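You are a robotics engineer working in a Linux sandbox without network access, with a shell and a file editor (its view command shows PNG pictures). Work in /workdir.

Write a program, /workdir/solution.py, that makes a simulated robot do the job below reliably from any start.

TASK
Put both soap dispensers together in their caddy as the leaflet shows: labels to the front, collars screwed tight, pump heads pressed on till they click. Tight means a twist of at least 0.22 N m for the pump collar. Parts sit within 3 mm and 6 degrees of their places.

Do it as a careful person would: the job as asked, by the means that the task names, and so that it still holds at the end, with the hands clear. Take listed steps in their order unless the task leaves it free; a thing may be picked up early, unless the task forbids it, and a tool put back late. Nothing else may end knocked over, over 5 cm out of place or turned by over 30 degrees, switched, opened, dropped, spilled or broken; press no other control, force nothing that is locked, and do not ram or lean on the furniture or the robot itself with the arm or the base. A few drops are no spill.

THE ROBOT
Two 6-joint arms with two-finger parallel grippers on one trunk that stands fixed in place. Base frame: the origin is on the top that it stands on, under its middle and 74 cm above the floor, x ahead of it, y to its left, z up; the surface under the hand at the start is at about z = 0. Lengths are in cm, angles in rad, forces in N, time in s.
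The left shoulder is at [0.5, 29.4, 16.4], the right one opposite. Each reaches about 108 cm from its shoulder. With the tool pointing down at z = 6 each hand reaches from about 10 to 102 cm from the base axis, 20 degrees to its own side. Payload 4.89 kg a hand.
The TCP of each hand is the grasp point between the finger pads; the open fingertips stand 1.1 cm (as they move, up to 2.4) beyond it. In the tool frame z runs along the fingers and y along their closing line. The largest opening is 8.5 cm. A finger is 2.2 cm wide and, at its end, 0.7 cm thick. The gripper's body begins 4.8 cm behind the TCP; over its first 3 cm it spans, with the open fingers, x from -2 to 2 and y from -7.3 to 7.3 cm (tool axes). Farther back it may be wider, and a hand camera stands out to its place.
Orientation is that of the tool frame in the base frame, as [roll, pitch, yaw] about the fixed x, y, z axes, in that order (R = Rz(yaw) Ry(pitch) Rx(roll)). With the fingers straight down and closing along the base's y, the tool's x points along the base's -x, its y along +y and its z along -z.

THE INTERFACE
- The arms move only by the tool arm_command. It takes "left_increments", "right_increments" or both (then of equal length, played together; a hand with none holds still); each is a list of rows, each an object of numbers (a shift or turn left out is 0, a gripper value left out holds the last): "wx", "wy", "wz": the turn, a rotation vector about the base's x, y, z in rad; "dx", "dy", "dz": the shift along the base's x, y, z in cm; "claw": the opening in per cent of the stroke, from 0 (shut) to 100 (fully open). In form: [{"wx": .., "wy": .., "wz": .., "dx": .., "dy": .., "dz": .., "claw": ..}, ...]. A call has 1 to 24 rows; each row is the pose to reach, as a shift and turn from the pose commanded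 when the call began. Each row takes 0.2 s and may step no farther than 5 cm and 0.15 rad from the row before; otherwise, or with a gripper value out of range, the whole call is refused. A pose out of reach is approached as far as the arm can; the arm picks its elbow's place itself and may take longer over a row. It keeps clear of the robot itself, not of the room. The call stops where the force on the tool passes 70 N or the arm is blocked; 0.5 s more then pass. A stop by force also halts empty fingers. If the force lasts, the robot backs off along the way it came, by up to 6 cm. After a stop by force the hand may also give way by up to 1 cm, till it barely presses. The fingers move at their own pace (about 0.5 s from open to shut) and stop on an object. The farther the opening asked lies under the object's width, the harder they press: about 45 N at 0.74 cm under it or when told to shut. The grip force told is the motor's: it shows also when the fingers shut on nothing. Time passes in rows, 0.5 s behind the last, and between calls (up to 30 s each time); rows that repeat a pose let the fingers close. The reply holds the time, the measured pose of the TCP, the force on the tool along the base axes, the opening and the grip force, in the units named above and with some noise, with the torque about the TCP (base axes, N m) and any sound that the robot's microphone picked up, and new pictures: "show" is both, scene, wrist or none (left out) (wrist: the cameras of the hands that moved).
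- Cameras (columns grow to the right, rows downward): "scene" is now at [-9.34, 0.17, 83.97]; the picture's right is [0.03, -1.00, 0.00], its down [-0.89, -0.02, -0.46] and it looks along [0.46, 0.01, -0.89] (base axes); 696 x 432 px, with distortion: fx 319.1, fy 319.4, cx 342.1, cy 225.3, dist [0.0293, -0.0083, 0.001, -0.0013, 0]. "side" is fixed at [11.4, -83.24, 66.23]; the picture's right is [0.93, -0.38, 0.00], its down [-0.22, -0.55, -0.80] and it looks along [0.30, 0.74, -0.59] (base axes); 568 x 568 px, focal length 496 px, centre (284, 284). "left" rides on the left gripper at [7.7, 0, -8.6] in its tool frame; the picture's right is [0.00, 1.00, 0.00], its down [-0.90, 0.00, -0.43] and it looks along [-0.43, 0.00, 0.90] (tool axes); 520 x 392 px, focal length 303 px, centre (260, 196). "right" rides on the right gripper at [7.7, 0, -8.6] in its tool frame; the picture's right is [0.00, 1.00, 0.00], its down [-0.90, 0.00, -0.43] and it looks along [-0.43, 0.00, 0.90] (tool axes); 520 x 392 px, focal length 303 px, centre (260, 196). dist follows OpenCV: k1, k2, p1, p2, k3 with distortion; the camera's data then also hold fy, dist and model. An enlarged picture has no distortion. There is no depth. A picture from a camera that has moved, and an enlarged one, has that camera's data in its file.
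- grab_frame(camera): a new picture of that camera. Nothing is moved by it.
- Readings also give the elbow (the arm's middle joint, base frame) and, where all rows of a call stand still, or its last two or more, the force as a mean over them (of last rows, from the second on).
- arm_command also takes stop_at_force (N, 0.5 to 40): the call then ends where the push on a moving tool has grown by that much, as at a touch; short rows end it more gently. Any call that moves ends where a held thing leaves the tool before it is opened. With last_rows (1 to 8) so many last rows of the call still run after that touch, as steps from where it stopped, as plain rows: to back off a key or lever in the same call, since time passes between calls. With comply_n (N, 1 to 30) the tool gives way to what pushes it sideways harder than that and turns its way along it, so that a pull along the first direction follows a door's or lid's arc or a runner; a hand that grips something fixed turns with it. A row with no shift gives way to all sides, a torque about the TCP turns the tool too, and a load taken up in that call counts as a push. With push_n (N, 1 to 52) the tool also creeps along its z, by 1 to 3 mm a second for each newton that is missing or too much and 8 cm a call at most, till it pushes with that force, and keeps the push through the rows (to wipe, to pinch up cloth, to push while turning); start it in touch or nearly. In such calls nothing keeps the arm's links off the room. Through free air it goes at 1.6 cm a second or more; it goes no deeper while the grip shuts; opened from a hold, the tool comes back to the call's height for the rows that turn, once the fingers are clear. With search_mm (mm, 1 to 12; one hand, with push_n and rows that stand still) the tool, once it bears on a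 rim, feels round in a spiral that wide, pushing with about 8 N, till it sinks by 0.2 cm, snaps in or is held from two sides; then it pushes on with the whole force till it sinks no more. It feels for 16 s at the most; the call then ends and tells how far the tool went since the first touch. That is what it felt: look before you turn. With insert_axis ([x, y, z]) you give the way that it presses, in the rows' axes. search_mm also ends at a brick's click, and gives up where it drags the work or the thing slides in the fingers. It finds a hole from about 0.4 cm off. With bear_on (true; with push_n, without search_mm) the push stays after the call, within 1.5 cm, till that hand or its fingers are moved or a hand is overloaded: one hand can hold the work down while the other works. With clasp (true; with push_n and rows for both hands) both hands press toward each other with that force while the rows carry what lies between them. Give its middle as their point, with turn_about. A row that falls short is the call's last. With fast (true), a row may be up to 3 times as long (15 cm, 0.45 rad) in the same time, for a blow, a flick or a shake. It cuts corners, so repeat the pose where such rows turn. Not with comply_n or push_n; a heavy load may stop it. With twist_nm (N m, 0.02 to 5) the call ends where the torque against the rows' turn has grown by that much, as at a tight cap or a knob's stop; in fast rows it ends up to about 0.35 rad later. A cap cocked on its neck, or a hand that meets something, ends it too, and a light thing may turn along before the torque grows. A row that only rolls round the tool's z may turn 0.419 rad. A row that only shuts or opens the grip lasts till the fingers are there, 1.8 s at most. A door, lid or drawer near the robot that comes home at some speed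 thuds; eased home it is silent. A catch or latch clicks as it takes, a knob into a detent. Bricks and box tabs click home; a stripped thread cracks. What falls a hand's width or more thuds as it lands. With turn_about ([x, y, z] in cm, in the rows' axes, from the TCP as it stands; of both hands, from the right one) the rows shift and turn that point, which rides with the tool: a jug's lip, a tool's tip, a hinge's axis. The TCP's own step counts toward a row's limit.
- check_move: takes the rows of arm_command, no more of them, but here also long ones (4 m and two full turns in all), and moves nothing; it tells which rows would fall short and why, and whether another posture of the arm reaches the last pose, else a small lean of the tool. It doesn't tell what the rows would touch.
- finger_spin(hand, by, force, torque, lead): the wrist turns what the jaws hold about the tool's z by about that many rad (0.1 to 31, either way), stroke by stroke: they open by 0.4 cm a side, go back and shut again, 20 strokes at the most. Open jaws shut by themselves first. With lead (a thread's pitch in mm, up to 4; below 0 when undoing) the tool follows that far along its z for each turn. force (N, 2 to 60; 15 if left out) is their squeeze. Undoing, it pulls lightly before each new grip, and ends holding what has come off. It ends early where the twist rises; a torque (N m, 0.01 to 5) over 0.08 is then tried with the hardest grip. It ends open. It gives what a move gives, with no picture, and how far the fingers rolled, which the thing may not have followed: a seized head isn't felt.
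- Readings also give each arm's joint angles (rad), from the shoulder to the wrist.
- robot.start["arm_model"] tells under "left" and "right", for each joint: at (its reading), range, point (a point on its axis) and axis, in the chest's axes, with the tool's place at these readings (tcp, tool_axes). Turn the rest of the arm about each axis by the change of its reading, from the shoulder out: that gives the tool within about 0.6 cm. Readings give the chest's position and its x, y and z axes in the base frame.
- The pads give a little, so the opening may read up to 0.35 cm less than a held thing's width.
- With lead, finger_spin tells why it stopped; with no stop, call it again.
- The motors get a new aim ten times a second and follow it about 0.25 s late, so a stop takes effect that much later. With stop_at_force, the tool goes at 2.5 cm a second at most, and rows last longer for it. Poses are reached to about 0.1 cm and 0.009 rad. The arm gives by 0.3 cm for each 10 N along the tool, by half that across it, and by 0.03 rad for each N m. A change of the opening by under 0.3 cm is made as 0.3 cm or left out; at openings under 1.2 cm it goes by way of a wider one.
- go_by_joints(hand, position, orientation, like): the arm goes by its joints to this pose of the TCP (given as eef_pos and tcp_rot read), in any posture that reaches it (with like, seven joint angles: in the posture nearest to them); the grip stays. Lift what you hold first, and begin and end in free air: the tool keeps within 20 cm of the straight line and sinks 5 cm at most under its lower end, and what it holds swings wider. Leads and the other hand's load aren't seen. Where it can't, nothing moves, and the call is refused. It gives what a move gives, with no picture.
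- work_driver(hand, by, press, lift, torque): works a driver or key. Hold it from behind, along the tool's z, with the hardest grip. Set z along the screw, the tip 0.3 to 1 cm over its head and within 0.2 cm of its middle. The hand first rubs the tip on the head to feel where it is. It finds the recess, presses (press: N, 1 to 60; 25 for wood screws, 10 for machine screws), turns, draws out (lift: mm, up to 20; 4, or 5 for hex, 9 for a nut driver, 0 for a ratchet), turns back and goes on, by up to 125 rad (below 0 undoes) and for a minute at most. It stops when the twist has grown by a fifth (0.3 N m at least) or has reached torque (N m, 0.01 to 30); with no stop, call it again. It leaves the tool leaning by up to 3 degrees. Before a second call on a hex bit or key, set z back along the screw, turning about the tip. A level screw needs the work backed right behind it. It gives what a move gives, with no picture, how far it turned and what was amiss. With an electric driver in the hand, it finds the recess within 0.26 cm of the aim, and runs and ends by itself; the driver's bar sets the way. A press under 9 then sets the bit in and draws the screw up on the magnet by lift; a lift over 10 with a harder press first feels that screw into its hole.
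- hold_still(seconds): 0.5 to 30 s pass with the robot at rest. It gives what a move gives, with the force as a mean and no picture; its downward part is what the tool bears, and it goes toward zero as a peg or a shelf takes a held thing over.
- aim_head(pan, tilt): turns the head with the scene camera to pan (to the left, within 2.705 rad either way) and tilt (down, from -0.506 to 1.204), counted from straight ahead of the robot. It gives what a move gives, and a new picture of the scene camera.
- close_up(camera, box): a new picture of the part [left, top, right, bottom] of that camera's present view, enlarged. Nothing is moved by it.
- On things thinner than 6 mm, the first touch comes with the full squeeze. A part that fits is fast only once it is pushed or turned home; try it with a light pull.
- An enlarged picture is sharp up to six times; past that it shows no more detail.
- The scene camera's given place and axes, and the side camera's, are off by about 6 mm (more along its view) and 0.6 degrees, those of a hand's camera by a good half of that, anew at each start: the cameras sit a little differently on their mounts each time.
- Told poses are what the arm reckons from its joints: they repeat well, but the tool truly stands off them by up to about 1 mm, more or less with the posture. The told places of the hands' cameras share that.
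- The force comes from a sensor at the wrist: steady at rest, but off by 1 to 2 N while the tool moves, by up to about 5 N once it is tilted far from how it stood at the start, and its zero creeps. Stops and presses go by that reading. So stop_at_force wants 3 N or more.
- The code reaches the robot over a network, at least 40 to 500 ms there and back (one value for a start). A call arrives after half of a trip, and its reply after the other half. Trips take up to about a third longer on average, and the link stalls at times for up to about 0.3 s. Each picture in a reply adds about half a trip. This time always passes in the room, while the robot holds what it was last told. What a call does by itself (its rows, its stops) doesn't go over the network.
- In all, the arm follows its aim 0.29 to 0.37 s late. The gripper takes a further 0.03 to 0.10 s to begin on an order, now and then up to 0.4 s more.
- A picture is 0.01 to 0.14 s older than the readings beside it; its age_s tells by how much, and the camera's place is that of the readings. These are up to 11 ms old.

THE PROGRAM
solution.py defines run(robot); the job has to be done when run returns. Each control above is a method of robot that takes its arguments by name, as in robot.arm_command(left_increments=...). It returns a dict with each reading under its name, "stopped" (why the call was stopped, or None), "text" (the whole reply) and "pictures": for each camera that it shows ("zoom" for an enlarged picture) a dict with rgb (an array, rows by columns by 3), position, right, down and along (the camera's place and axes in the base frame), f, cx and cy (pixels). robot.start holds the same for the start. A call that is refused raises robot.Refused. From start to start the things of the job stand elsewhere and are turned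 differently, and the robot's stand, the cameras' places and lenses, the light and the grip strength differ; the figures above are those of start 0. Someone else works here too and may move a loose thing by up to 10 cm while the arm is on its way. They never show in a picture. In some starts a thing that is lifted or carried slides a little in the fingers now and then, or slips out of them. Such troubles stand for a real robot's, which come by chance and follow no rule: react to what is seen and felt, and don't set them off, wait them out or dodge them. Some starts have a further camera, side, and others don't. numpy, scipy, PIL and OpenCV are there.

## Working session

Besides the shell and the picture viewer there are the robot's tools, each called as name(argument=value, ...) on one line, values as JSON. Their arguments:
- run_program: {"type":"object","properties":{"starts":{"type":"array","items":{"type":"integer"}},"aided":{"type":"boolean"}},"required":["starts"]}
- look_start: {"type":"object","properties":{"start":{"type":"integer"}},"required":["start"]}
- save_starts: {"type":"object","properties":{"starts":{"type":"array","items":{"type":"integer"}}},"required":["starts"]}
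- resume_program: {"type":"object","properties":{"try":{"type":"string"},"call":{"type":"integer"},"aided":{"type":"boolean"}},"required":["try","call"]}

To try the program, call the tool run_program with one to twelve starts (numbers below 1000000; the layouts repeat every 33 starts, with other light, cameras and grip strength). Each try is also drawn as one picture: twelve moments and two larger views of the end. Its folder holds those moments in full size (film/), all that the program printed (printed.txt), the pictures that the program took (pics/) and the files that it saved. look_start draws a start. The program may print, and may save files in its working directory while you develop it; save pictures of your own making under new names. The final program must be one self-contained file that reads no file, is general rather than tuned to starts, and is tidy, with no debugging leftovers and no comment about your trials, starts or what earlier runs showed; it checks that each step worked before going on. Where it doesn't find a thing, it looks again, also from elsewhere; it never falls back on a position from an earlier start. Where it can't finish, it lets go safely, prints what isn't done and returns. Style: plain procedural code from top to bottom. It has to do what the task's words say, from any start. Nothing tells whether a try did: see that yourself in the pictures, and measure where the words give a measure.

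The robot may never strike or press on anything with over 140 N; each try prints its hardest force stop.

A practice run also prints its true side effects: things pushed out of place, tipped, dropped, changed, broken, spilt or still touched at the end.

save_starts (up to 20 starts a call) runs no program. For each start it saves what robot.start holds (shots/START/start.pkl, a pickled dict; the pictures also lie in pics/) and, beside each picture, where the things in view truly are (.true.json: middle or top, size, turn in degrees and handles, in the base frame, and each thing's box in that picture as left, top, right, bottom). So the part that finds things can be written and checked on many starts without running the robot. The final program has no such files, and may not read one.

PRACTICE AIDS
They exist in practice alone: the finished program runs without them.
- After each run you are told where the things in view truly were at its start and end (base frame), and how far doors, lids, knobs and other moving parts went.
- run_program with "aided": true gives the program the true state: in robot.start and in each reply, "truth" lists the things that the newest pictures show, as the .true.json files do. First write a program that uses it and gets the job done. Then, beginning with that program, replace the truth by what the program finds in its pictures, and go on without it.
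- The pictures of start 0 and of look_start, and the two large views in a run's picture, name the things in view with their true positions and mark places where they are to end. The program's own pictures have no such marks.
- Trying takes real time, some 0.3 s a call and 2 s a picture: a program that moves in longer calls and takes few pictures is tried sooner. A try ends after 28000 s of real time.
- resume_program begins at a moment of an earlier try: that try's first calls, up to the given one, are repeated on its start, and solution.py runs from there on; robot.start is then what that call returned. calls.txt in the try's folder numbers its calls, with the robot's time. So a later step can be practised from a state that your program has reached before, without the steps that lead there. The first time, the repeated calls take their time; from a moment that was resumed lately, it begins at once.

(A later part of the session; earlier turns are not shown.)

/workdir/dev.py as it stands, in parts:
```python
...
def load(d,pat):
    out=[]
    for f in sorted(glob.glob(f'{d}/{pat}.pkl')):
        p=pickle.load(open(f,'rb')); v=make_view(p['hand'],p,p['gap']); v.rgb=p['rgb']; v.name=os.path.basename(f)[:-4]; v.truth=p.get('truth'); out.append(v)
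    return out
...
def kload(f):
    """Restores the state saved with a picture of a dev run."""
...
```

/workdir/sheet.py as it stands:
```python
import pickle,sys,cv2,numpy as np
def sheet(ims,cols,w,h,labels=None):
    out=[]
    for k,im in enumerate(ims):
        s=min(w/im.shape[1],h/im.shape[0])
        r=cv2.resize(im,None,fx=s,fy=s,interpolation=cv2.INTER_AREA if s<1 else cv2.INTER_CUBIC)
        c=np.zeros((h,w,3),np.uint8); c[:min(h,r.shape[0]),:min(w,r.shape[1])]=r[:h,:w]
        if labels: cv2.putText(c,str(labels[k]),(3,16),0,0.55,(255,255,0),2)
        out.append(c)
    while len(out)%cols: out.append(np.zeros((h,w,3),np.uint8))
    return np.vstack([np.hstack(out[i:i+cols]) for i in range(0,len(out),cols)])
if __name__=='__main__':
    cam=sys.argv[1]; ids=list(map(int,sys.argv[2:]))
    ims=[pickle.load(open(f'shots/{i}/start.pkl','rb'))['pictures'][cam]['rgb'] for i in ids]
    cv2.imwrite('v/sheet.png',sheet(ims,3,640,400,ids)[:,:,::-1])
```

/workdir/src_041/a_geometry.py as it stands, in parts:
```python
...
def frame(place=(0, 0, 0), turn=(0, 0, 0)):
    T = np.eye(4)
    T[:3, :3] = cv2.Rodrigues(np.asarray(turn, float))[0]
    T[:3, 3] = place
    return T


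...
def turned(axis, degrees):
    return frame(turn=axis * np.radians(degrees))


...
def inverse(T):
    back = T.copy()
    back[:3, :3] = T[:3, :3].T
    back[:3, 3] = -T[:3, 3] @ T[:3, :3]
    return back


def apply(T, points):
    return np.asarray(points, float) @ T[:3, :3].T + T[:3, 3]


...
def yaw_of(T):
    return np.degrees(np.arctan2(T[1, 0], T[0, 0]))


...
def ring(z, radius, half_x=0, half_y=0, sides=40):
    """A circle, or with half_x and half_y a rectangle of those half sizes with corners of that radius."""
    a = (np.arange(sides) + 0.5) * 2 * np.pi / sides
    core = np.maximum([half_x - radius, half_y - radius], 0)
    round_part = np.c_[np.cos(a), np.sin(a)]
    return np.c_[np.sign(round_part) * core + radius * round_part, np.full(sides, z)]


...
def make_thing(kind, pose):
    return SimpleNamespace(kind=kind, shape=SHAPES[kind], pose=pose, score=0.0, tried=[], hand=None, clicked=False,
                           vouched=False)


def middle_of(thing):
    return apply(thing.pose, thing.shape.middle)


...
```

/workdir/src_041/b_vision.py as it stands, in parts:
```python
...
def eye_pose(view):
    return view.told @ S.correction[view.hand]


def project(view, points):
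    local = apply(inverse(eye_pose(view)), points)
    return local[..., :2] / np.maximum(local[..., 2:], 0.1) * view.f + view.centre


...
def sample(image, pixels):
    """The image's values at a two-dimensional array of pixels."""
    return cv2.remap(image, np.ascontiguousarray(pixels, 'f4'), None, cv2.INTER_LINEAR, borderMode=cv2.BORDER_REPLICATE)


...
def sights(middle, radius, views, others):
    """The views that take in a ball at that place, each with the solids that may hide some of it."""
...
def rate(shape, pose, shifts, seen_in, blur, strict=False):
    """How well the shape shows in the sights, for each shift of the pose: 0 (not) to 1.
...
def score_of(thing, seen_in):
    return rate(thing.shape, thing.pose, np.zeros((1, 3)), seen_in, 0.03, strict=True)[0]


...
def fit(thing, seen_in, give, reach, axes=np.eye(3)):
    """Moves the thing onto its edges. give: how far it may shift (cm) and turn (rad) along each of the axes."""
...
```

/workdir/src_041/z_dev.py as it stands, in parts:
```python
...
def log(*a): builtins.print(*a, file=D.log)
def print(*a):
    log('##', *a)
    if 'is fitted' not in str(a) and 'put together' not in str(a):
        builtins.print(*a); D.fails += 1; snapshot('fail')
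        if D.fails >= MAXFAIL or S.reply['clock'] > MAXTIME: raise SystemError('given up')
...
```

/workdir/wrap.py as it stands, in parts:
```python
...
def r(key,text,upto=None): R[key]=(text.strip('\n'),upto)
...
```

View /workdir/v/a.png

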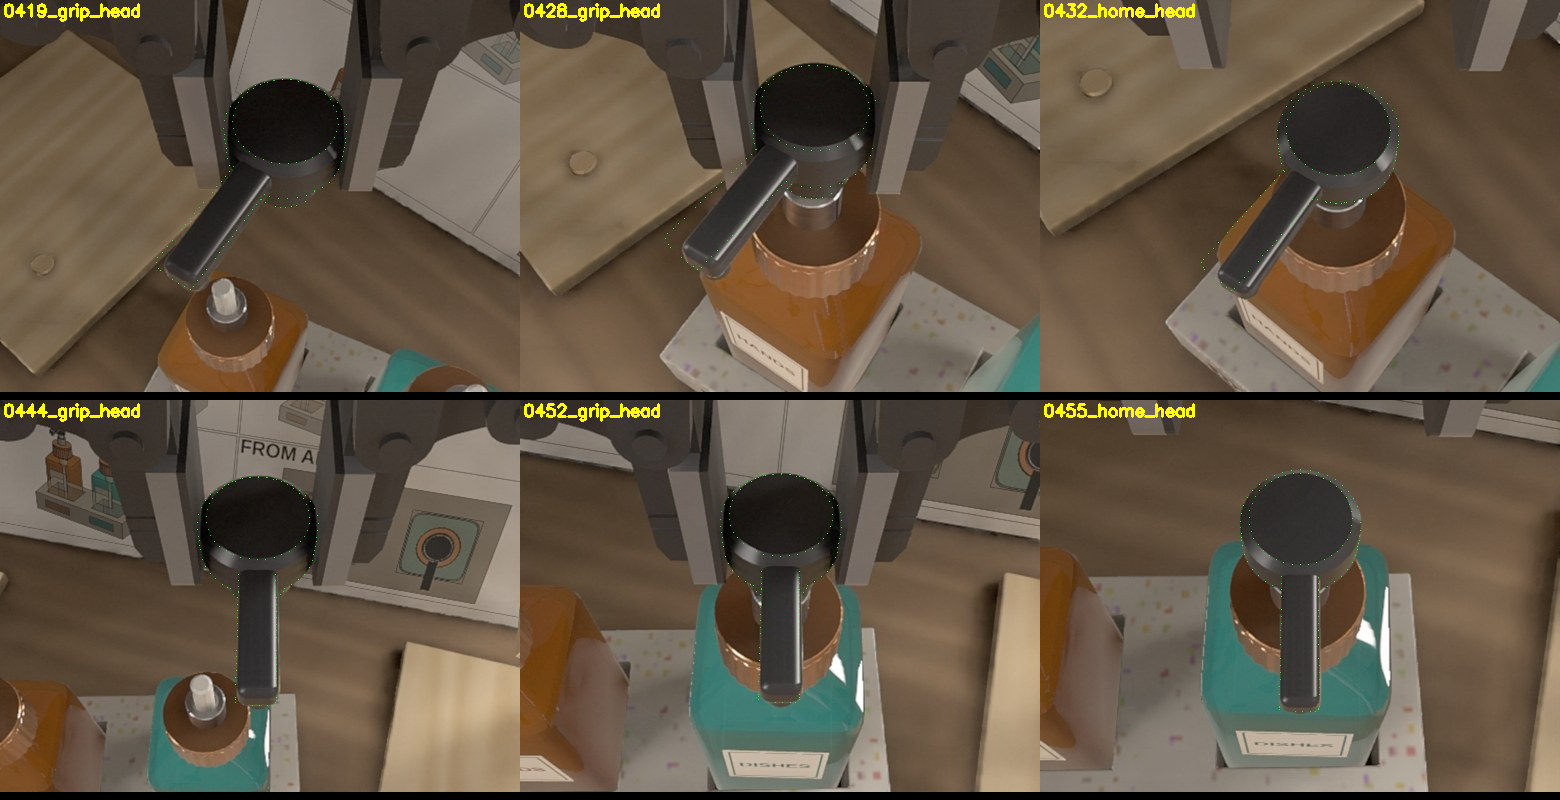

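```bash
cd /workdir; sed -n 120,235p src/a_geometry.py; ls runs/041_start513/k | tail -12; cat src/z_dev.py | head -150
```

```text
def edges_of(points, bend):
    """Rows of start, end, the normals of both faces and whether the edge shows from any side."""
    hull = ConvexHull(points)
    normals = hull.equations[:, :3]
    rows = []
    for i, k in itertools.product(range(len(normals)), range(3)):
        j = hull.neighbors[i, k]
        if i < j and normals[i] @ normals[j] < 0.99999:
            a, b = hull.points[np.delete(hull.simplices[i], k)]
            rows.append(np.r_[a, b, normals[i], normals[j], angle_between(normals[i], normals[j]) > bend])
    return rows


def make_shape(solids, lines=(), plain=(), bore=0, bend=25, tint=NEUTRAL, tint_aloft=NEUTRAL, spacing=0.15,
               faint_below=-1):
    """lines: (closed path, normal of its face). plain: solids whose edges aren't looked for.
    bore: radius of a hole along z. faint_below: edges under this height hardly show against wood.
    tint: weights of log brightness, log red/green and log green/blue that tell the thing from wood; of several,
    any will do. tint_aloft: the same for a thing in the hand or on a bottle."""
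    rows = [row for points in solids for row in edges_of(points, bend)]
    rows += [np.r_[a, b, normal, normal, 1] for path, normal in lines for a, b in zip(path, np.roll(path, 1, 0))]
    samples = []
    for row in rows:
        span = row[3:6] - row[:3]
        count = max(1, int(round(np.linalg.norm(span) / spacing)))
        samples += [np.r_[row[:3] + span * (i + 0.5) / count, unit(span), row[6:], np.linalg.norm(span) / count]
                    for i in range(count)]
    samples = np.reshape(samples, (-1, 14))
    side_a, side_b = (np.c_[normals, -(normals * samples[:, :3]).sum(1)]
                      for normals in (samples[:, 6:9], samples[:, 9:12]))
    solids = [np.asarray(points, float) for points in (*solids, *plain)]
    corners = np.vstack(solids)
    bulk = max(solids, key=lambda points: ConvexHull(points).volume)
    middle, core = ((points.min(0) + points.max(0)) / 2 for points in (corners, bulk))
    return SimpleNamespace(solids=solids, planes=[planes_of(points) for points in solids], corners=corners,
                           middle=middle, core=core, radius=np.linalg.norm(corners - middle, axis=1).max(),
                           height=corners[:, 2].max(), bore=bore,
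                           point=samples[:, :3], tangent=samples[:, 3:6], side_a=side_a, side_b=side_b,
                           sharp=samples[:, 12] > 0, length=samples[:, 13], clear=samples[:, 2] > faint_below,
                           tint=np.array(tint, 'f4', ndmin=2).T, tint_aloft=np.array(tint_aloft, 'f4', ndmin=2).T)


POCKETS = {'amber bottle': -4.6, 'green bottle': 4.6}
CADDY_FLOOR, CADDY_TOP, BOARD_TOP = 0.8, 3.6, 1.0
RACK_PLACES = [(-7.5, -4.5, 1.4), (-7.5, 4.5, 1.4)]
PEGS = [lathe((BOARD_TOP, 0.28), (1.8, 0.28), sides=8) + y * Y for y in (-4.5, 4.5)]
BOTTLE = [np.vstack([lathe((0, 0.8, 2.68, 2.68), (9.18, 0.8, 2.68, 2.68), (9.39, 0.7, 2.51, 2.51), sides=16),
                     ring(9.6, 1.4, sides=16)]),
          lathe((9.4, 1.4), (11.3, 1.4))]
STEM = [lathe((10.14, 0.385), (13.29, 0.385), (13.4, 0.285), sides=24)]
NOZZLE = lathe((1, 0.12, 0.29, 0.39), (3.94, 0.12, 0.29, 0.39), sides=12)[:, ::-1] + 1.65 * Z
MOUTH = [(ring(11.3, 1.4), Z), (ring(11.3, 1.1), Z)]
SHAPES = {
    'caddy': make_shape([], [(oblong(CADDY_TOP, 4.4, 9), Z)]
                        + [(oblong(CADDY_TOP, 2.78, 2.78, y=y), Z) for y in POCKETS.values()],
                        [grid((-4.4, 4.4), (-9, 9), (0, CADDY_TOP))], spacing=0.4),
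    'bottle board': make_shape([grid((-10, 10), (-10, 10), (0, BOARD_TOP))], tint=PALE, spacing=1),
    'pump board': make_shape([grid((-11, 11), (-11, 11), (0, BOARD_TOP)),
                              grid((-8.95, -6.05), (-7.1, 7.1), (10.6, 11.4))],
                             plain=[grid((-8.5, -6.5), (-1.5, 1.5), (BOARD_TOP, 10.6))] + PEGS, tint=PALE, spacing=1),
    'leaflet': make_shape([[(x - back, y, z) for x, z in ((9.65, 0), (-3.8, 26.5))
                            for y in (-21, 21) for back in (0, 0.4)]],
                          plain=[[(x, y, z) for x, z in ((9.2, 0), (-9.65, 0), (-4.2, 26.2)) for y in (-21, 21)]],
                          tint=GREY, spacing=1.5),
    'basket': make_shape([lathe((0, 3.5, 15, 10.5), (6.5, 4, 16, 11.5), sides=16)], tint=(0.8, 0, 1.2), spacing=1.5),
    'amber bottle': make_shape(BOTTLE, MOUTH, bend=180, tint=AMBER, tint_aloft=AMBER, spacing=0.4),
    'green bottle': make_shape(BOTTLE, MOUTH, bend=180, tint=GREEN, tint_aloft=GREEN, spacing=0.4),
    'label': make_shape([grid((2.69, 2.7), (-1.75, 1.75), (4.25, 7.75))], tint=PAPER, tint_aloft=PAPER),
    'seal': make_shape([lathe((0.63, 1.39), (0.8, 1.39)), lathe((0, 1.05), (0.63, 1.05))],
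                       bore_lines(0.8, 0.775, 0.07), bore=0.775, tint=GREY, tint_aloft=PALE),
    'insert': make_shape([*STEM, lathe((10, 1.3), (10.14, 1.3)), lathe((6.3, 0.33), (6.97, 0.75), (10, 0.75), sides=24),
                          lathe((0, 0.265), (6.3, 0.265), sides=16)], tint=WHITE, faint_below=6.3),
    'stem': make_shape(STEM, spacing=0.1),
    'collar': make_shape([lathe((0, 1.75), (2, 1.74))], [(ring(2, 0.425), Z), (ring(0, 1.45), -Z)], tint=AMBER),
    'sleeve': make_shape([lathe((0, 0.717), (0.04, 0.757), (1.16, 0.757), (1.2, 0.717))],
                         bore_lines(1.2, 0.42, 0.09), bore=0.42, tint=(GREY, SHADE), spacing=0.1),
    'head': make_shape([lathe((1.2, 1.3), (2, 1.3), (2.2, 1.1)), lathe((0, 0.8), (1.2, 0.8)), NOZZLE,
                        lathe((1.12, 0.22), (1.4, 0.22), sides=12) + 3.55 * X],
                       [(ring(2.2, 1.1), Z)], bend=180, tint=DARK, tint_aloft=BLACK),
    'arm base': make_shape([], plain=[lathe((0, 7.6), (2, 7.6), sides=16), lathe((0, 6.1), (22.5, 6.1), sides=16)]),
    'mast': make_shape([], plain=[grid((-11, 9), (-5.3, 5.3), (0, 13)),
                                  np.r_[ring(10, 3, sides=8), ring(80, 3, sides=8) - 12.5 * X],
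                                  grid((-22, -1), (-11, 11), (72, 95))]),
    'walls': make_shape([], plain=[grid((-99, 99), (90, 130), (0, 150)), grid((38, 80), (-99, 130), (0, 150)),
                                   [(x, y, z) for x, z in ((17, 74), (17, 150), (40, 150), (40, 62))
                                    for y in (-99, 130)]]),
    'unknown': make_shape([], plain=[grid((14, 70), (-15, 70), (0, 15)), grid((50, 70), (-40, 45), (0, 27))]),
}


def fingertip(gap):
    """How far the fingertips stand beyond the TCP at that opening."""
    return np.sqrt(5.71 ** 2 - (gap / 2 - 0.49) ** 2) - 3.25


@functools.lru_cache(None)
def gripper_shape(gap):
    """The fingers and the palm in the tool frame, as far as the hand camera can see them.
    A narrow gap is too dark to see into."""
    tip, y = fingertip(gap), gap / 2
    knuckle = ((y + 0.2, tip - 3.6), (y + 3.1, tip - 4.2), (7, -8), (1, -8))
    finger = [grid((-1.1, 1.1), (y if gap > 1 else 0, y + 0.7), (tip - 3.75, tip)),
              grid((-0.8, 0.8), (y + 0.7, y + 1.35), (tip - 3.75, tip - 0.5)),
              np.array([(x, *corner) for x in (-1.8, 1.8) for corner in knuckle])]
    palm = grid((-2, 2), (-3, 3), (-10, -4.8))
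    return make_shape([], plain=finger + [points * (1, -1, 1) for points in finger] + [palm])


def make_thing(kind, pose):
    return SimpleNamespace(kind=kind, shape=SHAPES[kind], pose=pose, score=0.0, tried=[], hand=None, clicked=False,
                           vouched=False)


def middle_of(thing):
0410.pkl
0419.pkl
0420.pkl
0421.pkl
0428.pkl
0432.pkl
0435.pkl
0444.pkl
0445.pkl
0446.pkl
0452.pkl
0455.pkl


# ================================================================ development only
import sys, os, time, pickle, traceback, builtins, re
np.set_printoptions(precision=2, suppress=True, linewidth=200)
D = SimpleNamespace(n=0, truth={}, shots=0, log=open('log.txt', 'w', buffering=1), t0=time.process_time(), w0=time.time(), fails=0)
RESUME = None
CHECKS_COUNT = True
UNTIL = None
SCENE = None
MAXFAIL, MAXTIME = 4, 1500
NAMES = {'soap caddy': 'caddy', 'hand soap bottle': 'amber bottle', 'dish soap bottle': 'green bottle', 'neck seal': 'seal', 'pump insert': 'insert',
         'pump collar': 'collar', 'stem sleeve': 'sleeve', 'pump head': 'head', 'linen basket': 'basket', 'leaflet': 'leaflet',
         'bottle board': 'bottle board', 'pump board': 'pump board'}
def log(*a): builtins.print(*a, file=D.log)
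def print(*a):
    log('##', *a)
    if 'is fitted' not in str(a) and 'put together' not in str(a):
        builtins.print(*a); D.fails += 1; snapshot('fail')
        if D.fails >= MAXFAIL or S.reply['clock'] > MAXTIME: raise SystemError('given up')
def chain():
    f, out = sys._getframe(2), []
    while f and f.f_code.co_name not in ('persist', '_run'):
        if not f.f_code.co_name.startswith(('<', '_')) and f.f_code.co_name not in ('play', 'follow'): out.append(f.f_code.co_name)
        f = f.f_back
    return '<'.join(out[:4])
class Proxy:
    def __init__(self, robot): self.r, self.start, self.Refused = robot, robot.start, robot.Refused
    def __getattr__(self, name):
        def _call(**k):
            D.n += 1
            try: r = getattr(self.r, name)(**k)
            except self.r.Refused as e:
                log(D.n, 'REFUSED', name, chain(), e); raise
            hand = k.get('hand') or k.get('camera') or ('left' if 'left_increments' in k else 'right')
            opts = {a: b for a, b in k.items() if 'increments' not in a and a not in ('hand', 'camera', 'box')}
            if r.get('truth') and r.get('pictures'): D.truth = r['truth']
            if name == 'check_move':
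                D.n -= not CHECKS_COUNT
                if 'every row' not in r['text']: log(D.n, hand[0].upper(), 'CHECK', chain(), len(k[hand + '_increments']), r['text'][:130])
            elif hand + '_eef_pos' in r:
                T = frame(r[hand + '_eef_pos'], Rotation.from_euler('xyz', r[hand + '_tcp_rot']).as_rotvec())
                extra = [l for l in r['text'].split('\n') if not re.match(r'(clock|left_|right_|chest|head pan|stopped|left joints allow|right joints allow|hardest press|stops so far|$)', l)]
                log(f"{D.n} {r['clock']:.0f}s {hand[0].upper()} {chain()} n{len(k.get(hand + '_increments', []))} {opts or ''} p{T[:3, 3]} tilt{angle_between(T[:3, 2], -Z):.0f} "
                    f"yaw{(yaw_of(T)) % 360 - 180:.0f} gap{r[hand + '_finger_gap']:.2f} g{r[hand + '_grip_force']:.0f} F{np.array(r[hand + '_contact_force']).round(1)}",
                    ('STOP ' + r['stopped'].replace('the force on the tool changed by as much as was asked', 'touch').split('; the commanded')[0]) if r.get('stopped') else '', ' | '.join(extra)[:400])
            else: log(D.n, hand[0].upper(), name, chain())
            return r
        return _call
def true_of(thing):
    c = [t for t in (D.truth.values() if isinstance(D.truth, dict) else D.truth) if NAMES.get(t['name']) == thing.kind]
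    if not c: return ''
    t = min(c, key=lambda t: np.linalg.norm(middle_of(thing) - t['centre']))
    m = apply(thing.pose, (0, 0, thing.shape.middle[2])) if thing.kind == 'head' and 0 else middle_of(thing)
    return f" err{m - t['centre']} truetilt{t.get('tilt') or 0} dyaw{(yaw_of(thing.pose) - t['yaw'] + 90 + 180) % 360 - 180:.0f}"
def told(thing): return f"{thing.kind} {thing.score:.2f} at{thing.pose[:3, 3]} tilt{tilt_of(thing.pose):.1f} yaw{yaw_of(thing.pose):.0f}" + true_of(thing)
def shot(view, things, name):
    im = (255 * (view.rgb / 255.) ** 0.7).astype('u1').copy()
    for t in things:
        e = outline(t.shape, t.pose, eye_pose(view)[:3, 3], planes_in([view.fingers, *all_but(t)]), 200, True)
        for u, v in project(view, apply(t.pose, e.point)):
            if 0 <= u < im.shape[1] - 1 and 0 <= v < im.shape[0] - 1: im[int(round(v)), int(round(u))] = (0, 255, 0)
    os.makedirs('d', exist_ok=True)
    cv2.imwrite(f'd/{D.n:04d}_{name}.jpg', im[::-1, ::-1, ::-1], [cv2.IMWRITE_JPEG_QUALITY, 88])
def after(name):
    def _deco(post):
        old = globals()[name]
        def _new(*a, **k):
            try:
                out = old(*a, **k)
            except Setback:
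                post(None, *a, **k); raise
            post(out, *a, **k)
            return out
        _new.__name__ = name
        globals()[name] = _new
    return _deco
_make_view = make_view
def make_view(hand, picture, gap):
    v = _make_view(hand, picture, gap); v.rgb = picture['rgb']; D.view = v
    os.makedirs('k', exist_ok=True)
    keep = {k: picture[k] for k in ('position', 'right', 'down', 'along', 'f', 'cx', 'cy')}
    pickle.dump(dict(keep, jpg=cv2.imencode('.png', picture['rgb'])[1], hand=hand, gap=gap, truth=D.truth, why=chain(), mount=S.mount, correction=dict(S.correction),
                     things=[(t.kind, t.pose.copy(), t.score, is_fitted(t), t is S.held) for t in S.things]), open(f'k/{D.n:04d}.pkl', 'wb'))
    return v
@after('survey')
def _(out):
    for t in S.things + S.spares:
        if t.shape.point.size: log('   ', 'spare' if any(t is s for s in S.spares) else '', told(t))
    log('    cpu', round(time.process_time() - D.t0), 'corr', {h: np.r_[c[:3, 3], np.degrees(turn_of(c))] for h, c in S.correction.items()})
    for i, v in enumerate(S.views): shot(v, [t for t in S.things if t.shape.point.size], f'survey{i}')
@after('recognise')
def _(out, part, views): log('    recognise', told(part)); shot(views[-1], [part], 'rec_' + part.kind[:5])
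@after('face_label')
def _(out, bottle, views): log('    label', out, label_signs(bottle, views), told(bottle))
@after('check_grip')
def _(out):
    p = S.held
    if p: log('    grip', p.grip[:3, 3], 'axis', p.grip[:3, 2], told(p)); shot(D.view, [p], 'grip_' + p.kind[:5])
@after('sight_seat')
def _(out, hand, step, pocket):
    g = [of_kind('caddy')[0]] + ([S.stacks[pocket][SEATS[step].guide]] if SEATS[step].guide in S.stacks[pocket] else [])
    log('    seat', out, D.scores[-2:], *map(told, g)); shot(D.view, g, 'seat_' + step)
D.scores = []
@after('sight_caddy')
def _(out, hand):
    if out: log('    caddy', (out.pose - of_kind('caddy')[0].pose)[:2, 3], told(out))
@after('refit')
def _(out, *a, **k): D.scores.append(round(float(out), 2))
@after('is_home')
def _(out, hand, part, step, pocket): log('    home', out, (part.pose - seat_of(step, pocket))[:3, 3], told(part)); shot(D.view, [part], 'home_' + step)
@after('fit_mount')
def _(out, hand, *a): log('    mount', hand, np.round(out, 2))
@after('hover_over')
def _(out, part, seat, choices, loyalty):
    if out: log('    plan', len(choices), f'{out.hand} cost{out.cost:.1f} gap{out.gap:.1f} direct{out.direct} near{out.at_hand} p{out.tool[:3, 3]} z{out.tool[:3, 2]} y{out.tool[:3, 1]}')
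def snapshot(folder):
    os.makedirs(folder, exist_ok=True)
    pickle.dump({k: v for k, v in vars(S).items() if k not in ('robot', 'views', 'reply')} | {'start': dict(S.robot.start), 'last': dict(S.reply)}, open(f'{folder}/{D.n:04d}.pkl', 'wb'))
_persist = persist
def persist(action, *a):
    if RESUME and action is survey and not D.__dict__.get('skipped'):
        D.skipped = True; return True
    D.begun, D.fails = True, 0
    if action is install and open_jobs()[0][0] == UNTIL: raise SystemError('enough')
    log('=====', action.__name__, open_jobs()[:1], 'call', D.n, 'cpu', round(time.process_time() - D.t0), 'real', round(time.time() - D.w0))
    snapshot('st')
    return _persist(action, *a)
_run, _begin = run, begin
def begin(robot):
    if not RESUME: return _begin(robot)
    saved = pickle.load(open(RESUME, 'rb')); now = robot.start if 'left_eef_pos' in robot.start else saved['last']; saved.pop('last', 0); robot.start = saved.pop('start')
    S.failed_surveys = 0; vars(S).update(saved); S.robot, S.reply, S.views = robot, now, []
    D.n = int(os.path.basename(RESUME)[:4])
    for t in S.things + S.spares: t.shape = SHAPES[t.kind]; vars(t).setdefault('vouched', False); vars(t).setdefault('hand', None)
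def run(robot):
    try: (globals()[SCENE] if SCENE else _run)(Proxy(robot))
    except SystemError: log('GIVEN UP')
    except Exception: log(traceback.format_exc()); builtins.print(traceback.format_exc()[-200:])
    log('cpu', round(time.process_time() - D.t0))

def truth_list(): return list(D.truth.values() if isinstance(D.truth, dict) else D.truth)
def drop(robot):
    global seat_of, MAXFAIL
    begin(robot); MAXFAIL = 99
    seat_of = lambda step, pocket: of_kind('caddy')[0].pose @ frame((0, POCKETS[pocket], SEATS[step].height))
    rng = np.random.default_rng(int(abs(robot.start['pictures']['left']['rgb'].astype(int).sum()) % 99991))
    if not persist(survey): return
    S.stacks['amber bottle'] = {'x%d' % i: b for i, b in enumerate(of_kind(*POCKETS))}
    kinds = ['head', 'head', 'sleeve', 'collar', 'seal', 'insert']
```

```bash
cd /workdir; grep -n "^BLACK\|^DARK\|NEUTRAL\|BLACK" src/a_geometry.py | head; cat > t_noz.py <<'E'
import sys,re; sys.path.insert(0,'/workdir')
from dev import *
items=[]
for d in sorted(glob.glob('/workdir/runs/0[34][0-9]_start*')):
    if not os.path.exists(d+'/log.txt') or not os.path.isdir(d+'/k'): continue
    n=None
    for l in open(d+'/log.txt'):
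        m=re.match(r'(\d+) [LR] close_up',l)
        if m: n=int(m[1])
        m=re.match(r'    (grip|home) .* head ([\d.]+) at\[(.*?)\] tilt([\d.]+) yaw(-?\d+) err\[(.*?)\] truetilt(\d+) dyaw(-?\d+)',l)
        if m and os.path.exists(f'{d}/k/{n:04d}.pkl'):
            items.append(dict(f=f'{d}/k/{n:04d}.pkl',what=m[1],score=float(m[2]),at=np.array(m[3].split(),float),tilt=float(m[4]),yaw=float(m[5]),tt=int(m[7]),dyaw=int(m[8])))
print(len(items)); pickle.dump(items,open('/workdir/noz.p','wb'))
for w in ('grip','home'):
    a=np.array([i['dyaw'] for i in items if i['what']==w and i['tt']<5]); print(w,len(a),collections.Counter(a.tolist()))
print([(i['f'][14:],i['what'],i['dyaw'],i['score'],i['tt']) for i in items if abs(i['dyaw'])>2])
E
OPENBLAS_NUM_THREADS=1 python t_noz.py
```

```text
91:AMBER, GREEN, PALE, BLACK, NEUTRAL = (0, 4, 0), (0, -1.6, 0), (2, 0, 0), (-2, 0, 0), (0, 0, 0)
135:def make_shape(solids, lines=(), plain=(), bore=0, bend=25, tint=NEUTRAL, tint_aloft=NEUTRAL, spacing=0.15,
200:                       [(ring(2.2, 1.1), Z)], bend=180, tint=DARK, tint_aloft=BLACK),
494
grip 319 Counter({0: 216, -1: 52, 1: 42, -2: 5, 2: 3, -7: 1})
home 153 Counter({0: 96, 1: 30, -1: 23, 2: 3, -6: 1})
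[('032_start340/k/0267.pkl', 'grip', 39, 0.48, 73), ('032_start340/k/0346.pkl', 'grip', -90, 0.48, 90), ('032_start340/k/0369.pkl', 'grip', -29, 0.49, 72), ('032_start343/k/0163.pkl', 'grip', -178, 0.35, 178), ('032_start343/k/0185.pkl', 'grip', -173, 0.35, 179), ('032_start343/k/0239.pkl', 'grip', -92, 0.32, 90), ('032_start343/k/0290.pkl', 'grip', 179, 0.52, 178), ('032_start345/k/0165.pkl', 'grip', 83, 0.44, 89), ('032_start349/k/0165.pkl', 'grip', -160, 0.29, 177), ('032_start349/k/0220.pkl', 'grip', -37, 0.49, 71), ('032_start349/k/0256.pkl', 'grip', -90, 0.5, 90), ('032_start349/k/0277.pkl', 'grip', -29, 0.47, 69), ('032_start349/k/0300.pkl', 'grip', -14, 0.28, 17), ('032_start349/k/0301.pkl', 'grip', -15, 0.3, 17), ('041_start513/k/0428.pkl', 'grip', -7, 0.31, 1), ('041_start513/k/0432.pkl', 'home', -6, 0.25, 1)]
```

```bash
cd /workdir; sed -n 88,96p src/a_geometry.py; grep -n "def face_label" -B22 -A16 src/c_find.py; cat > t_noz2.py <<'E'
import sys,re; sys.path.insert(0,'/workdir')
from dev import *
items=[i for i in pickle.load(open('/workdir/noz.p','rb')) if i['tt']<5]
out=[]
SP=np.arange(-24,24.1,0.5)
xs=np.linspace(1.9,3.8,16); ys=np.r_[-0.75,-0.62,-0.5,-0.3,-0.15,0,0.15,0.3,0.5,0.62,0.75]
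for i in items:
    v=kload(i['f'])
    T=frame(i['at'])@turned(Z,i['yaw'])
    tr=min([x for x in v.truth if x['name']=='pump head'],key=lambda x:np.linalg.norm(i['at']+1.1*Z-x['centre']))
    true=(tr['yaw']-90-i['yaw']+180)%360-180
    edge=[];cols=[]
    th=make_thing('head',T); seen=sights(middle_of(th),3,[v],[])
    for s in SP:
        P=T@turned(Z,s)
        edge.append(rate(th.shape,P,np.zeros((1,3)),seen,0.03,strict=True)[0] if abs(s)<=12 and s==round(s) else np.nan)
    # polar map of colours round the head's axis, at the nozzle's height
    ang=np.radians(np.arange(-50,50.1,0.5)); r=np.linspace(1.6,4.6,31)
    pts=np.stack(np.broadcast_arrays(r[:,None]*np.cos(ang),r[:,None]*np.sin(ang),1.65),-1)
    pol=sample(v.colour,project(v,apply(T,pts.reshape(-1,3))).reshape(len(r),len(ang),2))
    top=sample(v.colour,project(v,apply(T,ring(2.2,0.5)))[None])[0]
    out.append(dict(i,true=true,edge=np.array(edge),pol=pol,top=np.median(top,0),eye=apply(inverse(T),eye_pose(v)[:3,3])))
pickle.dump(out,open('/workdir/noz2.p','wb'))
for o in out:
    if '513' in o['f'] and abs(o['true'])>1.5: print(o['f'],o['true'],o['edge'][~np.isnan(o['edge'])].round(2),o['top'],o['eye'])
E
time OPENBLAS_NUM_THREADS=1 python t_noz2.py
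```

```text
# A shape is a set of convex solids. Its z is its upright axis, its x its front, its origin under its foot.

GREY, DARK, WHITE, SHADE = (0, -1.8, -1.8), (-0.5, -1.0, -1.0), (0.4, -1.5, -1.5), (-1, 0, 0)
AMBER, GREEN, PALE, BLACK, NEUTRAL = (0, 4, 0), (0, -1.6, 0), (2, 0, 0), (-2, 0, 0), (0, 0, 0)
PAPER = (PALE, np.negative(AMBER), np.negative(GREEN))


def ring(z, radius, half_x=0, half_y=0, sides=40):
    """A circle, or with half_x and half_y a rectangle of those half sizes with corners of that radius."""
/workdir/runs/041_start513/k/0419.pkl 2.0 [0.17 0.2  0.2  0.21 0.24 0.28 0.27 0.29 0.28 0.27 0.27 0.28 0.33 0.3  0.33 0.29 0.26 0.28 0.23 0.21 0.2  0.19 0.15 0.14 0.14] [2.42  0.119 0.092] [ 6.667  4.051 11.618]
/workdir/runs/041_start513/k/0428.pkl 7.0 [0.06 0.07 0.04 0.06 0.11 0.17 0.17 0.17 0.13 0.15 0.16 0.13 0.12 0.11 0.13 0.1  0.13 0.16 0.19 0.17 0.11 0.1  0.08 0.08 0.06] [2.585 0.144 0.095] [ 6.108  4.76  11.179]
/workdir/runs/041_start513/k/0432.pkl 6.0 [0.12 0.12 0.15 0.13 0.13 0.12 0.12 0.13 0.14 0.14 0.16 0.23 0.25 0.19 0.15 0.15 0.19 0.25 0.28 0.21 0.16 0.14 0.13 0.12 0.12] [3.142 0.064 0.051] [ 6.291  4.711 16.789]
real	1m25.346s
user	1m16.662s
sys	0m2.742s
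```

```bash
cd /workdir; cat > t_noz3.py <<'E'
import sys,re; sys.path.insert(0,'/workdir')
from dev import *
out=pickle.load(open('/workdir/noz2.p','rb'))
ang=np.arange(-50,50.1,0.5); r=np.linspace(1.6,4.6,31)
SP=np.arange(-24,24.1,0.5)
def est(o,k,lo,hi,inner,outer,useb):
    pol=o['pol']; c=np.linalg.norm(pol[...,1:]-o['top'][1:],axis=2)
    u=(k*c+useb*(pol[...,0]-o['top'][0]-0.8).clip(0)).clip(0,1)
    rows=(r>=lo)&(r<=hi); sc=[]
    for s in SP:
        y=np.abs(r[rows,None]*np.sin(np.radians(ang-s))); uu=u[rows]
        sc.append(uu[(y>inner)&(y<outer)].mean()-uu[y<inner].mean())
    sc=np.array(sc); return SP[sc.argmax()],sc.max()
for par in [(3,2.2,3.8,0.45,0.8,1),(3,2.2,3.8,0.45,0.8,0.5),(2,2.2,3.8,0.45,0.8,0.5),(4,2.2,3.8,0.45,0.8,1),(3,2.6,3.8,0.45,0.7,1),(3,2.2,3.8,0.45,0.8,0)]:
    e=np.array([est(o,*par) for o in out]); d=e[:,0]-[o['true'] for o in out]
    print(par,'sd',d.std().round(2),'n>1.5',(abs(d)>1.5).sum(),'n>2.5',(abs(d)>2.5).sum(),'max',abs(d).max(),'minscore',np.sort(e[:,1])[:4], [(o['f'][14:],x,y.round(2)) for o,x,y in zip(out,d,e[:,1]) if abs(x)>2.5 or '513/k/04' in o['f'] and abs(o['true'])>3][:6])
E
time OPENBLAS_NUM_THREADS=1 python t_noz3.py
```

```text
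(3, 2.2, 3.8, 0.45, 0.8, 1) sd 1.24 n>1.5 63 n>2.5 20 max 6.0 minscore [0.159 0.195 0.21  0.23 ] [('034_start385/k/0381.pkl', np.float64(3.0), np.float64(0.51)), ('035_start374/k/0370.pkl', np.float64(3.0), np.float64(0.51)), ('035_start376/k/0356.pkl', np.float64(-3.0), np.float64(0.37)), ('035_start376/k/0371.pkl', np.float64(-3.0), np.float64(0.2)), ('035_start376/k/0379.pkl', np.float64(-3.0), np.float64(0.33)), ('035_start386/k/0349.pkl', np.float64(3.5), np.float64(0.47))]
(3, 2.2, 3.8, 0.45, 0.8, 0.5) sd 1.23 n>1.5 60 n>2.5 20 max 6.0 minscore [0.099 0.195 0.238 0.238] [('034_start385/k/0381.pkl', np.float64(3.0), np.float64(0.49)), ('035_start374/k/0370.pkl', np.float64(3.0), np.float64(0.51)), ('035_start376/k/0356.pkl', np.float64(-3.0), np.float64(0.37)), ('035_start376/k/0371.pkl', np.float64(-3.0), np.float64(0.2)), ('035_start376/k/0379.pkl', np.float64(-3.0), np.float64(0.33)), ('035_start386/k/0349.pkl', np.float64(3.5), np.float64(0.47))]
(2, 2.2, 3.8, 0.45, 0.8, 0.5) sd 1.17 n>1.5 49 n>2.5 19 max 6.0 minscore [0.092 0.13  0.159 0.218] [('034_start385/k/0381.pkl', np.float64(3.0), np.float64(0.41)), ('035_start374/k/0370.pkl', np.float64(3.0), np.float64(0.41)), ('035_start376/k/0356.pkl', np.float64(-3.0), np.float64(0.27)), ('035_start376/k/0371.pkl', np.float64(-3.0), np.float64(0.13)), ('035_start376/k/0379.pkl', np.float64(-3.0), np.float64(0.22)), ('035_start386/k/0349.pkl', np.float64(3.5), np.float64(0.33))]
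(4, 2.2, 3.8, 0.45, 0.8, 1) sd 1.32 n>1.5 65 n>2.5 21 max 6.5 minscore [0.122 0.125 0.132 0.15 ] [('034_start385/k/0381.pkl', np.float64(3.0), np.float64(0.51)), ('035_start374/k/0370.pkl', np.float64(3.0), np.float64(0.49)), ('035_start376/k/0356.pkl', np.float64(-4.5), np.float64(0.34)), ('035_start376/k/0371.pkl', np.float64(-3.0), np.float64(0.2)), ('035_start386/k/0349.pkl', np.float64(3.5), np.float64(0.47)), ('035_start386/k/0355.pkl', np.float64(3.5), np.float64(0.48))]
(3, 2.6, 3.8, 0.45, 0.7, 1) sd 1.15 n>1.5 57 n>2.5 15 max 5.5 minscore [0.122 0.129 0.204 0.216] [('034_start385/k/0381.pkl', np.float64(3.0), np.float64(0.61)), ('035_start374/k/0370.pkl', np.float64(3.0), np.float64(0.61)), ('035_start376/k/0371.pkl', np.float64(-3.5), np.float64(0.12)), ('035_start386/k/0349.pkl', np.float64(3.0), np.float64(0.44)), ('035_start386/k/0355.pkl', np.float64(3.0), np.float64(0.44)), ('035_start386/k/0359.pkl', np.float64(3.5), np.float64(0.47))]
(3, 2.2, 3.8, 0.45, 0.8, 0) sd 1.53 n>1.5 62 n>2.5 28 max 16.5 minscore [0.132 0.163 0.167 0.186] [('034_start385/k/0381.pkl', np.float64(3.0), np.float64(0.44)), ('035_start374/k/0370.pkl', np.float64(3.0), np.float64(0.5)), ('035_start376/k/0356.pkl', np.float64(-3.0), np.float64(0.37)), ('035_start376/k/0371.pkl', np.float64(-3.0), np.float64(0.2)), ('035_start376/k/0379.pkl', np.float64(-3.0), np.float64(0.32)), ('035_start386/k/0349.pkl', np.float64(3.5), np.float64(0.45))]
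real	0m32.774s
user	0m31.273s
sys	0m0.168s
```

```bash
cd /workdir; grep -n "colour\|\.tint" src/[a-h]*.py; cat > t_noz4.py <<'E'
import sys,re; sys.path.insert(0,'/workdir')
from dev import *
items=[i for i in pickle.load(open('/workdir/noz2.p','rb'))]
part=int(sys.argv[1]); items=items[part::2]
TINTS=[(-2,0,0,0),(-1,0,0,-1.2),(-1.2,0,0,-2),(-0.6,0,0,-2),(-2,0,0,-2)]
SP=np.arange(-15,15.1,1.5)
out=[]
for i in items:
    v=kload(i['f']); v.colour=np.dstack([v.colour,np.linalg.norm(v.colour[...,1:],axis=2)])
    T=frame(i['at'])@turned(Z,i['yaw'])
    th=make_thing('head',T); seen=sights(middle_of(th),3,[v],[])
    th.shape.tint=th.shape.tint_aloft=np.array(TINTS[0],'f4',ndmin=2).T
    res=[]
    fits=[]
    for s in (-12,-6,-3,0,3,6,12):
        t=make_thing('head',T@turned(Z,i['true']+s)); fit(t,seen,(0.08,0.08,0.05,0.002,0.002,0.1),0.1)
        sc=[]
        for tint in TINTS:
            th.shape.tint=th.shape.tint_aloft=np.array(tint,'f4',ndmin=2).T; sc.append(score_of(t,seen))
        fits.append([(yaw_of(t.pose)-i['yaw']-i['true']+180)%360-180,*sc])
    out.append(dict(f=i['f'],what=i['what'],fits=np.array(fits)))
pickle.dump(out,open(f'/workdir/noz4_{part}.p','wb'))
E
time (OPENBLAS_NUM_THREADS=1 python t_noz4.py 0 & OPENBLAS_NUM_THREADS=1 python t_noz4.py 1; wait)
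cat > t_noz5.py <<'E'
import pickle,numpy as np
np.set_printoptions(precision=2,suppress=True,linewidth=200)
out=pickle.load(open('noz4_0.p','rb'))+pickle.load(open('noz4_1.p','rb'))
for k in range(1,6):
    m=[];best=[];e=[]
    for o in out:
        f=o['fits']; g=abs(f[:,0])<=2.5; b=abs(f[:,0])>=4
        m.append((f[g,k].max() if g.any() else -1)-(f[b,k].max() if b.any() else 0)); best.append(f[:,k].max()); e.append(f[f[:,k].argmax(),0])
    m=np.array(m); print(k,'margins',np.sort(m)[:10],'median',np.median(m).round(2),'scores',np.sort(best)[:6],np.median(best).round(2),'err sd',np.std(e).round(2),np.sort(np.abs(e))[-5:])
for o in out:
    if '513/k/042' in o['f'] or '513/k/043' in o['f']: print(o['f']); print(o['fits'])
E
python t_noz5.py
```

```text
src/b_vision.py:9:    """A picture with its colour and edge maps. Edges are kept as doubled-angle vectors."""
src/b_vision.py:18:                           size=np.array(smooth.shape[1::-1]), colour=np.dstack([(r + g + b) / 3, r - g, g - b]),
src/b_vision.py:94:    """For each shift of the pose and each point of the edge: its pixel, and how well edges and colour bear it out."""
src/b_vision.py:104:    rim, tint = edge.outward.any(1), shape.tint_aloft if is_aloft(shape, pose) else shape.tint
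src/b_vision.py:108:        contrast = (sample(view.colour, pixels[:, rim] - out) - sample(view.colour, pixels[:, rim] + out)) @ tint
src/c_find.py:85:    """The places where the kind's colour stands out most from its surroundings on nearly all sides."""
src/c_find.py:100:            tinted = sample(view.colour, pixels) @ shape.tint
src/c_find.py:102:                wood = np.median(view.colour[::8, ::8] @ shape.tint)
1 margins [-0.03 -0.02 -0.02 -0.01 -0.   -0.    0.    0.    0.01  0.01] median 0.15 scores [0.11 0.2  0.22 0.22 0.23 0.24] 0.44 err sd 0.92 [4.63 5.03 5.1  5.22 5.8 ]
2 margins [0.01 0.02 0.02 0.03 0.04 0.05 0.06 0.06 0.07 0.08] median 0.19 scores [0.15 0.23 0.3  0.31 0.36 0.36] 0.5 err sd 0.63 [2.27 2.31 2.57 2.95 3.71]
3 margins [-0.    0.02  0.02  0.05  0.05  0.06  0.06  0.07  0.08  0.08] median 0.21 scores [0.17 0.26 0.32 0.34 0.37 0.39] 0.54 err sd 0.61 [2.05 2.27 2.31 2.95 3.71]
4 margins [-0.01  0.01  0.04  0.05  0.05  0.06  0.07  0.07  0.07  0.09] median 0.2 scores [0.17 0.26 0.29 0.29 0.34 0.36] 0.5 err sd 0.58 [1.98 2.05 2.05 2.31 3.71]
5 margins [0.01 0.01 0.02 0.04 0.05 0.05 0.05 0.05 0.06 0.06] median 0.2 scores [0.16 0.26 0.33 0.35 0.36 0.37] 0.55 err sd 0.69 [2.31 2.57 2.79 2.95 3.71]
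/workdir/runs/041_start513/k/0432.pkl
[[-13.36   0.12   0.17   0.18   0.18   0.19]
 [ -6.51   0.25   0.28   0.31   0.27   0.33]
 [ -3.1    0.15   0.28   0.32   0.33   0.29]
 [ -0.47   0.3    0.42   0.47   0.45   0.46]
 [ -0.46   0.3    0.41   0.47   0.44   0.45]
 [  3.7    0.13   0.2    0.22   0.2    0.23]
 [ 11.87   0.11   0.17   0.18   0.17   0.18]]
/workdir/runs/041_start513/k/0428.pkl
[[-11.79   0.24   0.27   0.3    0.26   0.31]
 [ -5.9    0.18   0.23   0.25   0.24   0.25]
 [ -0.59   0.29   0.38   0.42   0.41   0.41]
 [ -0.61   0.29   0.38   0.42   0.41   0.42]
 [ -0.62   0.29   0.38   0.43   0.41   0.42]
 [  7.3    0.11   0.15   0.15   0.15   0.15]
 [ 12.72   0.1    0.14   0.13   0.14   0.12]]
real	1m38.270s
user	3m2.627s
sys	0m3.163s
```

```bash
cd /workdir; cat ed.py | head -30; grep -n "tint" src/[a-h]*.py | cut -c1-170; sed -n 84,112p src/c_find.py
```

```text
def sub(f,a,b,n=1):
    s=open(f).read(); assert s.count(a)>=1,(f,a); assert n==0 or s.count(a)==n,(f,a,s.count(a)); open(f,'w').write(s.replace(a,b))
def func(f,name,new):
    """replace a whole top-level function"""
    import re
    s=open(f).read(); m=re.search(r'^def '+name+r'\(.*?(?=\n\n\n|\n*\Z)',s,re.S|re.M); assert m,(f,name)
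    open(f,'w').write(s[:m.start()]+new.strip('\n')+s[m.end():])
A,B,C,Dd,Ee,F,G,H,Zz=['/workdir/src/'+x for x in ('a_geometry.py','b_vision.py','c_find.py','d_arms.py','e_moves.py','f_survey.py','g_handle.py','h_steps.py','z_dev.py')]
src/a_geometry.py:135:def make_shape(solids, lines=(), plain=(), bore=0, bend=25, tint=NEUTRAL, tint_aloft=NEUTRAL, spacing=0.15,
src/a_geometry.py:139:    tint: weights of log brightness, log red/green and log green/blue that tell the thing from wood; of several,
src/a_geometry.py:140:    any will do. tint_aloft: the same for a thing in the hand or on a bottle."""
src/a_geometry.py:161:                           tint=np.array(tint, 'f4', ndmin=2).T, tint_aloft=np.array(tint_aloft, 'f4', ndmin=2).T)
src/a_geometry.py:178:    'bottle board': make_shape([grid((-10, 10), (-10, 10), (0, BOARD_TOP))], tint=PALE, spacing=1),
src/a_geometry.py:181:                             plain=[grid((-8.5, -6.5), (-1.5, 1.5), (BOARD_TOP, 10.6))] + PEGS, tint=PALE, spacing=1),
src/a_geometry.py:185:                          tint=GREY, spacing=1.5),
src/a_geometry.py:186:    'basket': make_shape([lathe((0, 3.5, 15, 10.5), (6.5, 4, 16, 11.5), sides=16)], tint=(0.8, 0, 1.2), spacing=1.5),
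src/a_geometry.py:187:    'amber bottle': make_shape(BOTTLE, MOUTH, bend=180, tint=AMBER, tint_aloft=AMBER, spacing=0.4),
src/a_geometry.py:188:    'green bottle': make_shape(BOTTLE, MOUTH, bend=180, tint=GREEN, tint_aloft=GREEN, spacing=0.4),
src/a_geometry.py:189:    'label': make_shape([grid((2.69, 2.7), (-1.75, 1.75), (4.25, 7.75))], tint=PAPER, tint_aloft=PAPER),
src/a_geometry.py:191:                       bore_lines(0.8, 0.775, 0.07), bore=0.775, tint=GREY, tint_aloft=PALE),
src/a_geometry.py:193:                          lathe((0, 0.265), (6.3, 0.265), sides=16)], tint=WHITE, faint_below=6.3),
src/a_geometry.py:195:    'collar': make_shape([lathe((0, 1.75), (2, 1.74))], [(ring(2, 0.425), Z), (ring(0, 1.45), -Z)], tint=AMBER),
src/a_geometry.py:197:                         bore_lines(1.2, 0.42, 0.09), bore=0.42, tint=(GREY, SHADE), spacing=0.1),
src/a_geometry.py:200:                       [(ring(2.2, 1.1), Z)], bend=180, tint=DARK, tint_aloft=BLACK),
src/b_vision.py:104:    rim, tint = edge.outward.any(1), shape.tint_aloft if is_aloft(shape, pose) else shape.tint
src/b_vision.py:105:    if tint.any() and rim.any():
src/b_vision.py:108:        contrast = (sample(view.colour, pixels[:, rim] - out) - sample(view.colour, pixels[:, rim] + out)) @ tint
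src/c_find.py:100:            tinted = sample(view.colour, pixels) @ shape.tint
src/c_find.py:102:                wood = np.median(view.colour[::8, ::8] @ shape.tint)
src/c_find.py:103:                tinted = cv2.morphologyEx(tinted.clip(wood), cv2.MORPH_CLOSE, np.ones((17, 17)))[..., None]
src/c_find.py:104:            value = np.atleast_3d(cv2.GaussianBlur(tinted * seen[..., None], (0, 0), size / step)) / share[..., None]
def blobs(kind, views, count):
    """The places where the kind's colour stands out most from its surroundings on nearly all sides."""
    shape, step = SHAPES[kind], 0.3
    xs, ys = np.arange(2, 72, step), np.arange(-62, 74, step)
    size = 2.0 if kind in POCKETS else min(0.45 * shape.radius, 0.8)
    heights = (2.7, 5.7) if kind in POCKETS else np.add((0.3, 1.3), 0.5 * min(shape.core[2], 2))
    around = np.round(ring(0, 3.5 * size / step, sides=8)[:, :2]).astype(int)
    masks = [cover(view, [thing for thing in S.things if thing.kind not in (*BOARDS, 'walls')]) for view in views]
    found = []
    for z in heights:
        cells = grid(xs, ys, [z]).reshape(len(xs), len(ys), 3)
        total = weight = 0
        for view, mask in zip(views, masks):
            pixels = project(view, cells)
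            seen = sample(mask, pixels)
            share = cv2.GaussianBlur(seen, (0, 0), size / step) + 1e-6
            tinted = sample(view.colour, pixels) @ shape.tint
            if kind in POCKETS:                 # labels and other things count as no less than wood
                wood = np.median(view.colour[::8, ::8] @ shape.tint)
                tinted = cv2.morphologyEx(tinted.clip(wood), cv2.MORPH_CLOSE, np.ones((17, 17)))[..., None]
            value = np.atleast_3d(cv2.GaussianBlur(tinted * seen[..., None], (0, 0), size / step)) / share[..., None]
            known = np.where(share[..., None] > 0.3, value, -9)
            contrasts = np.sort([(value - np.roll(known, offset, (0, 1))).max(2) for offset in around], axis=0)
            share *= seen * (contrasts[3] < 5)
            total, weight = total + share * contrasts[min(int(shape.radius / 1.4), 3)], weight + share
        response = total / (weight + 0.3)
        peaks = (response == cv2.dilate(response, np.ones((int(3 * size / step) | 1,) * 2))) & (response > 0.05)
        found += zip(response[peaks], cells[peaks])
    places = []
```

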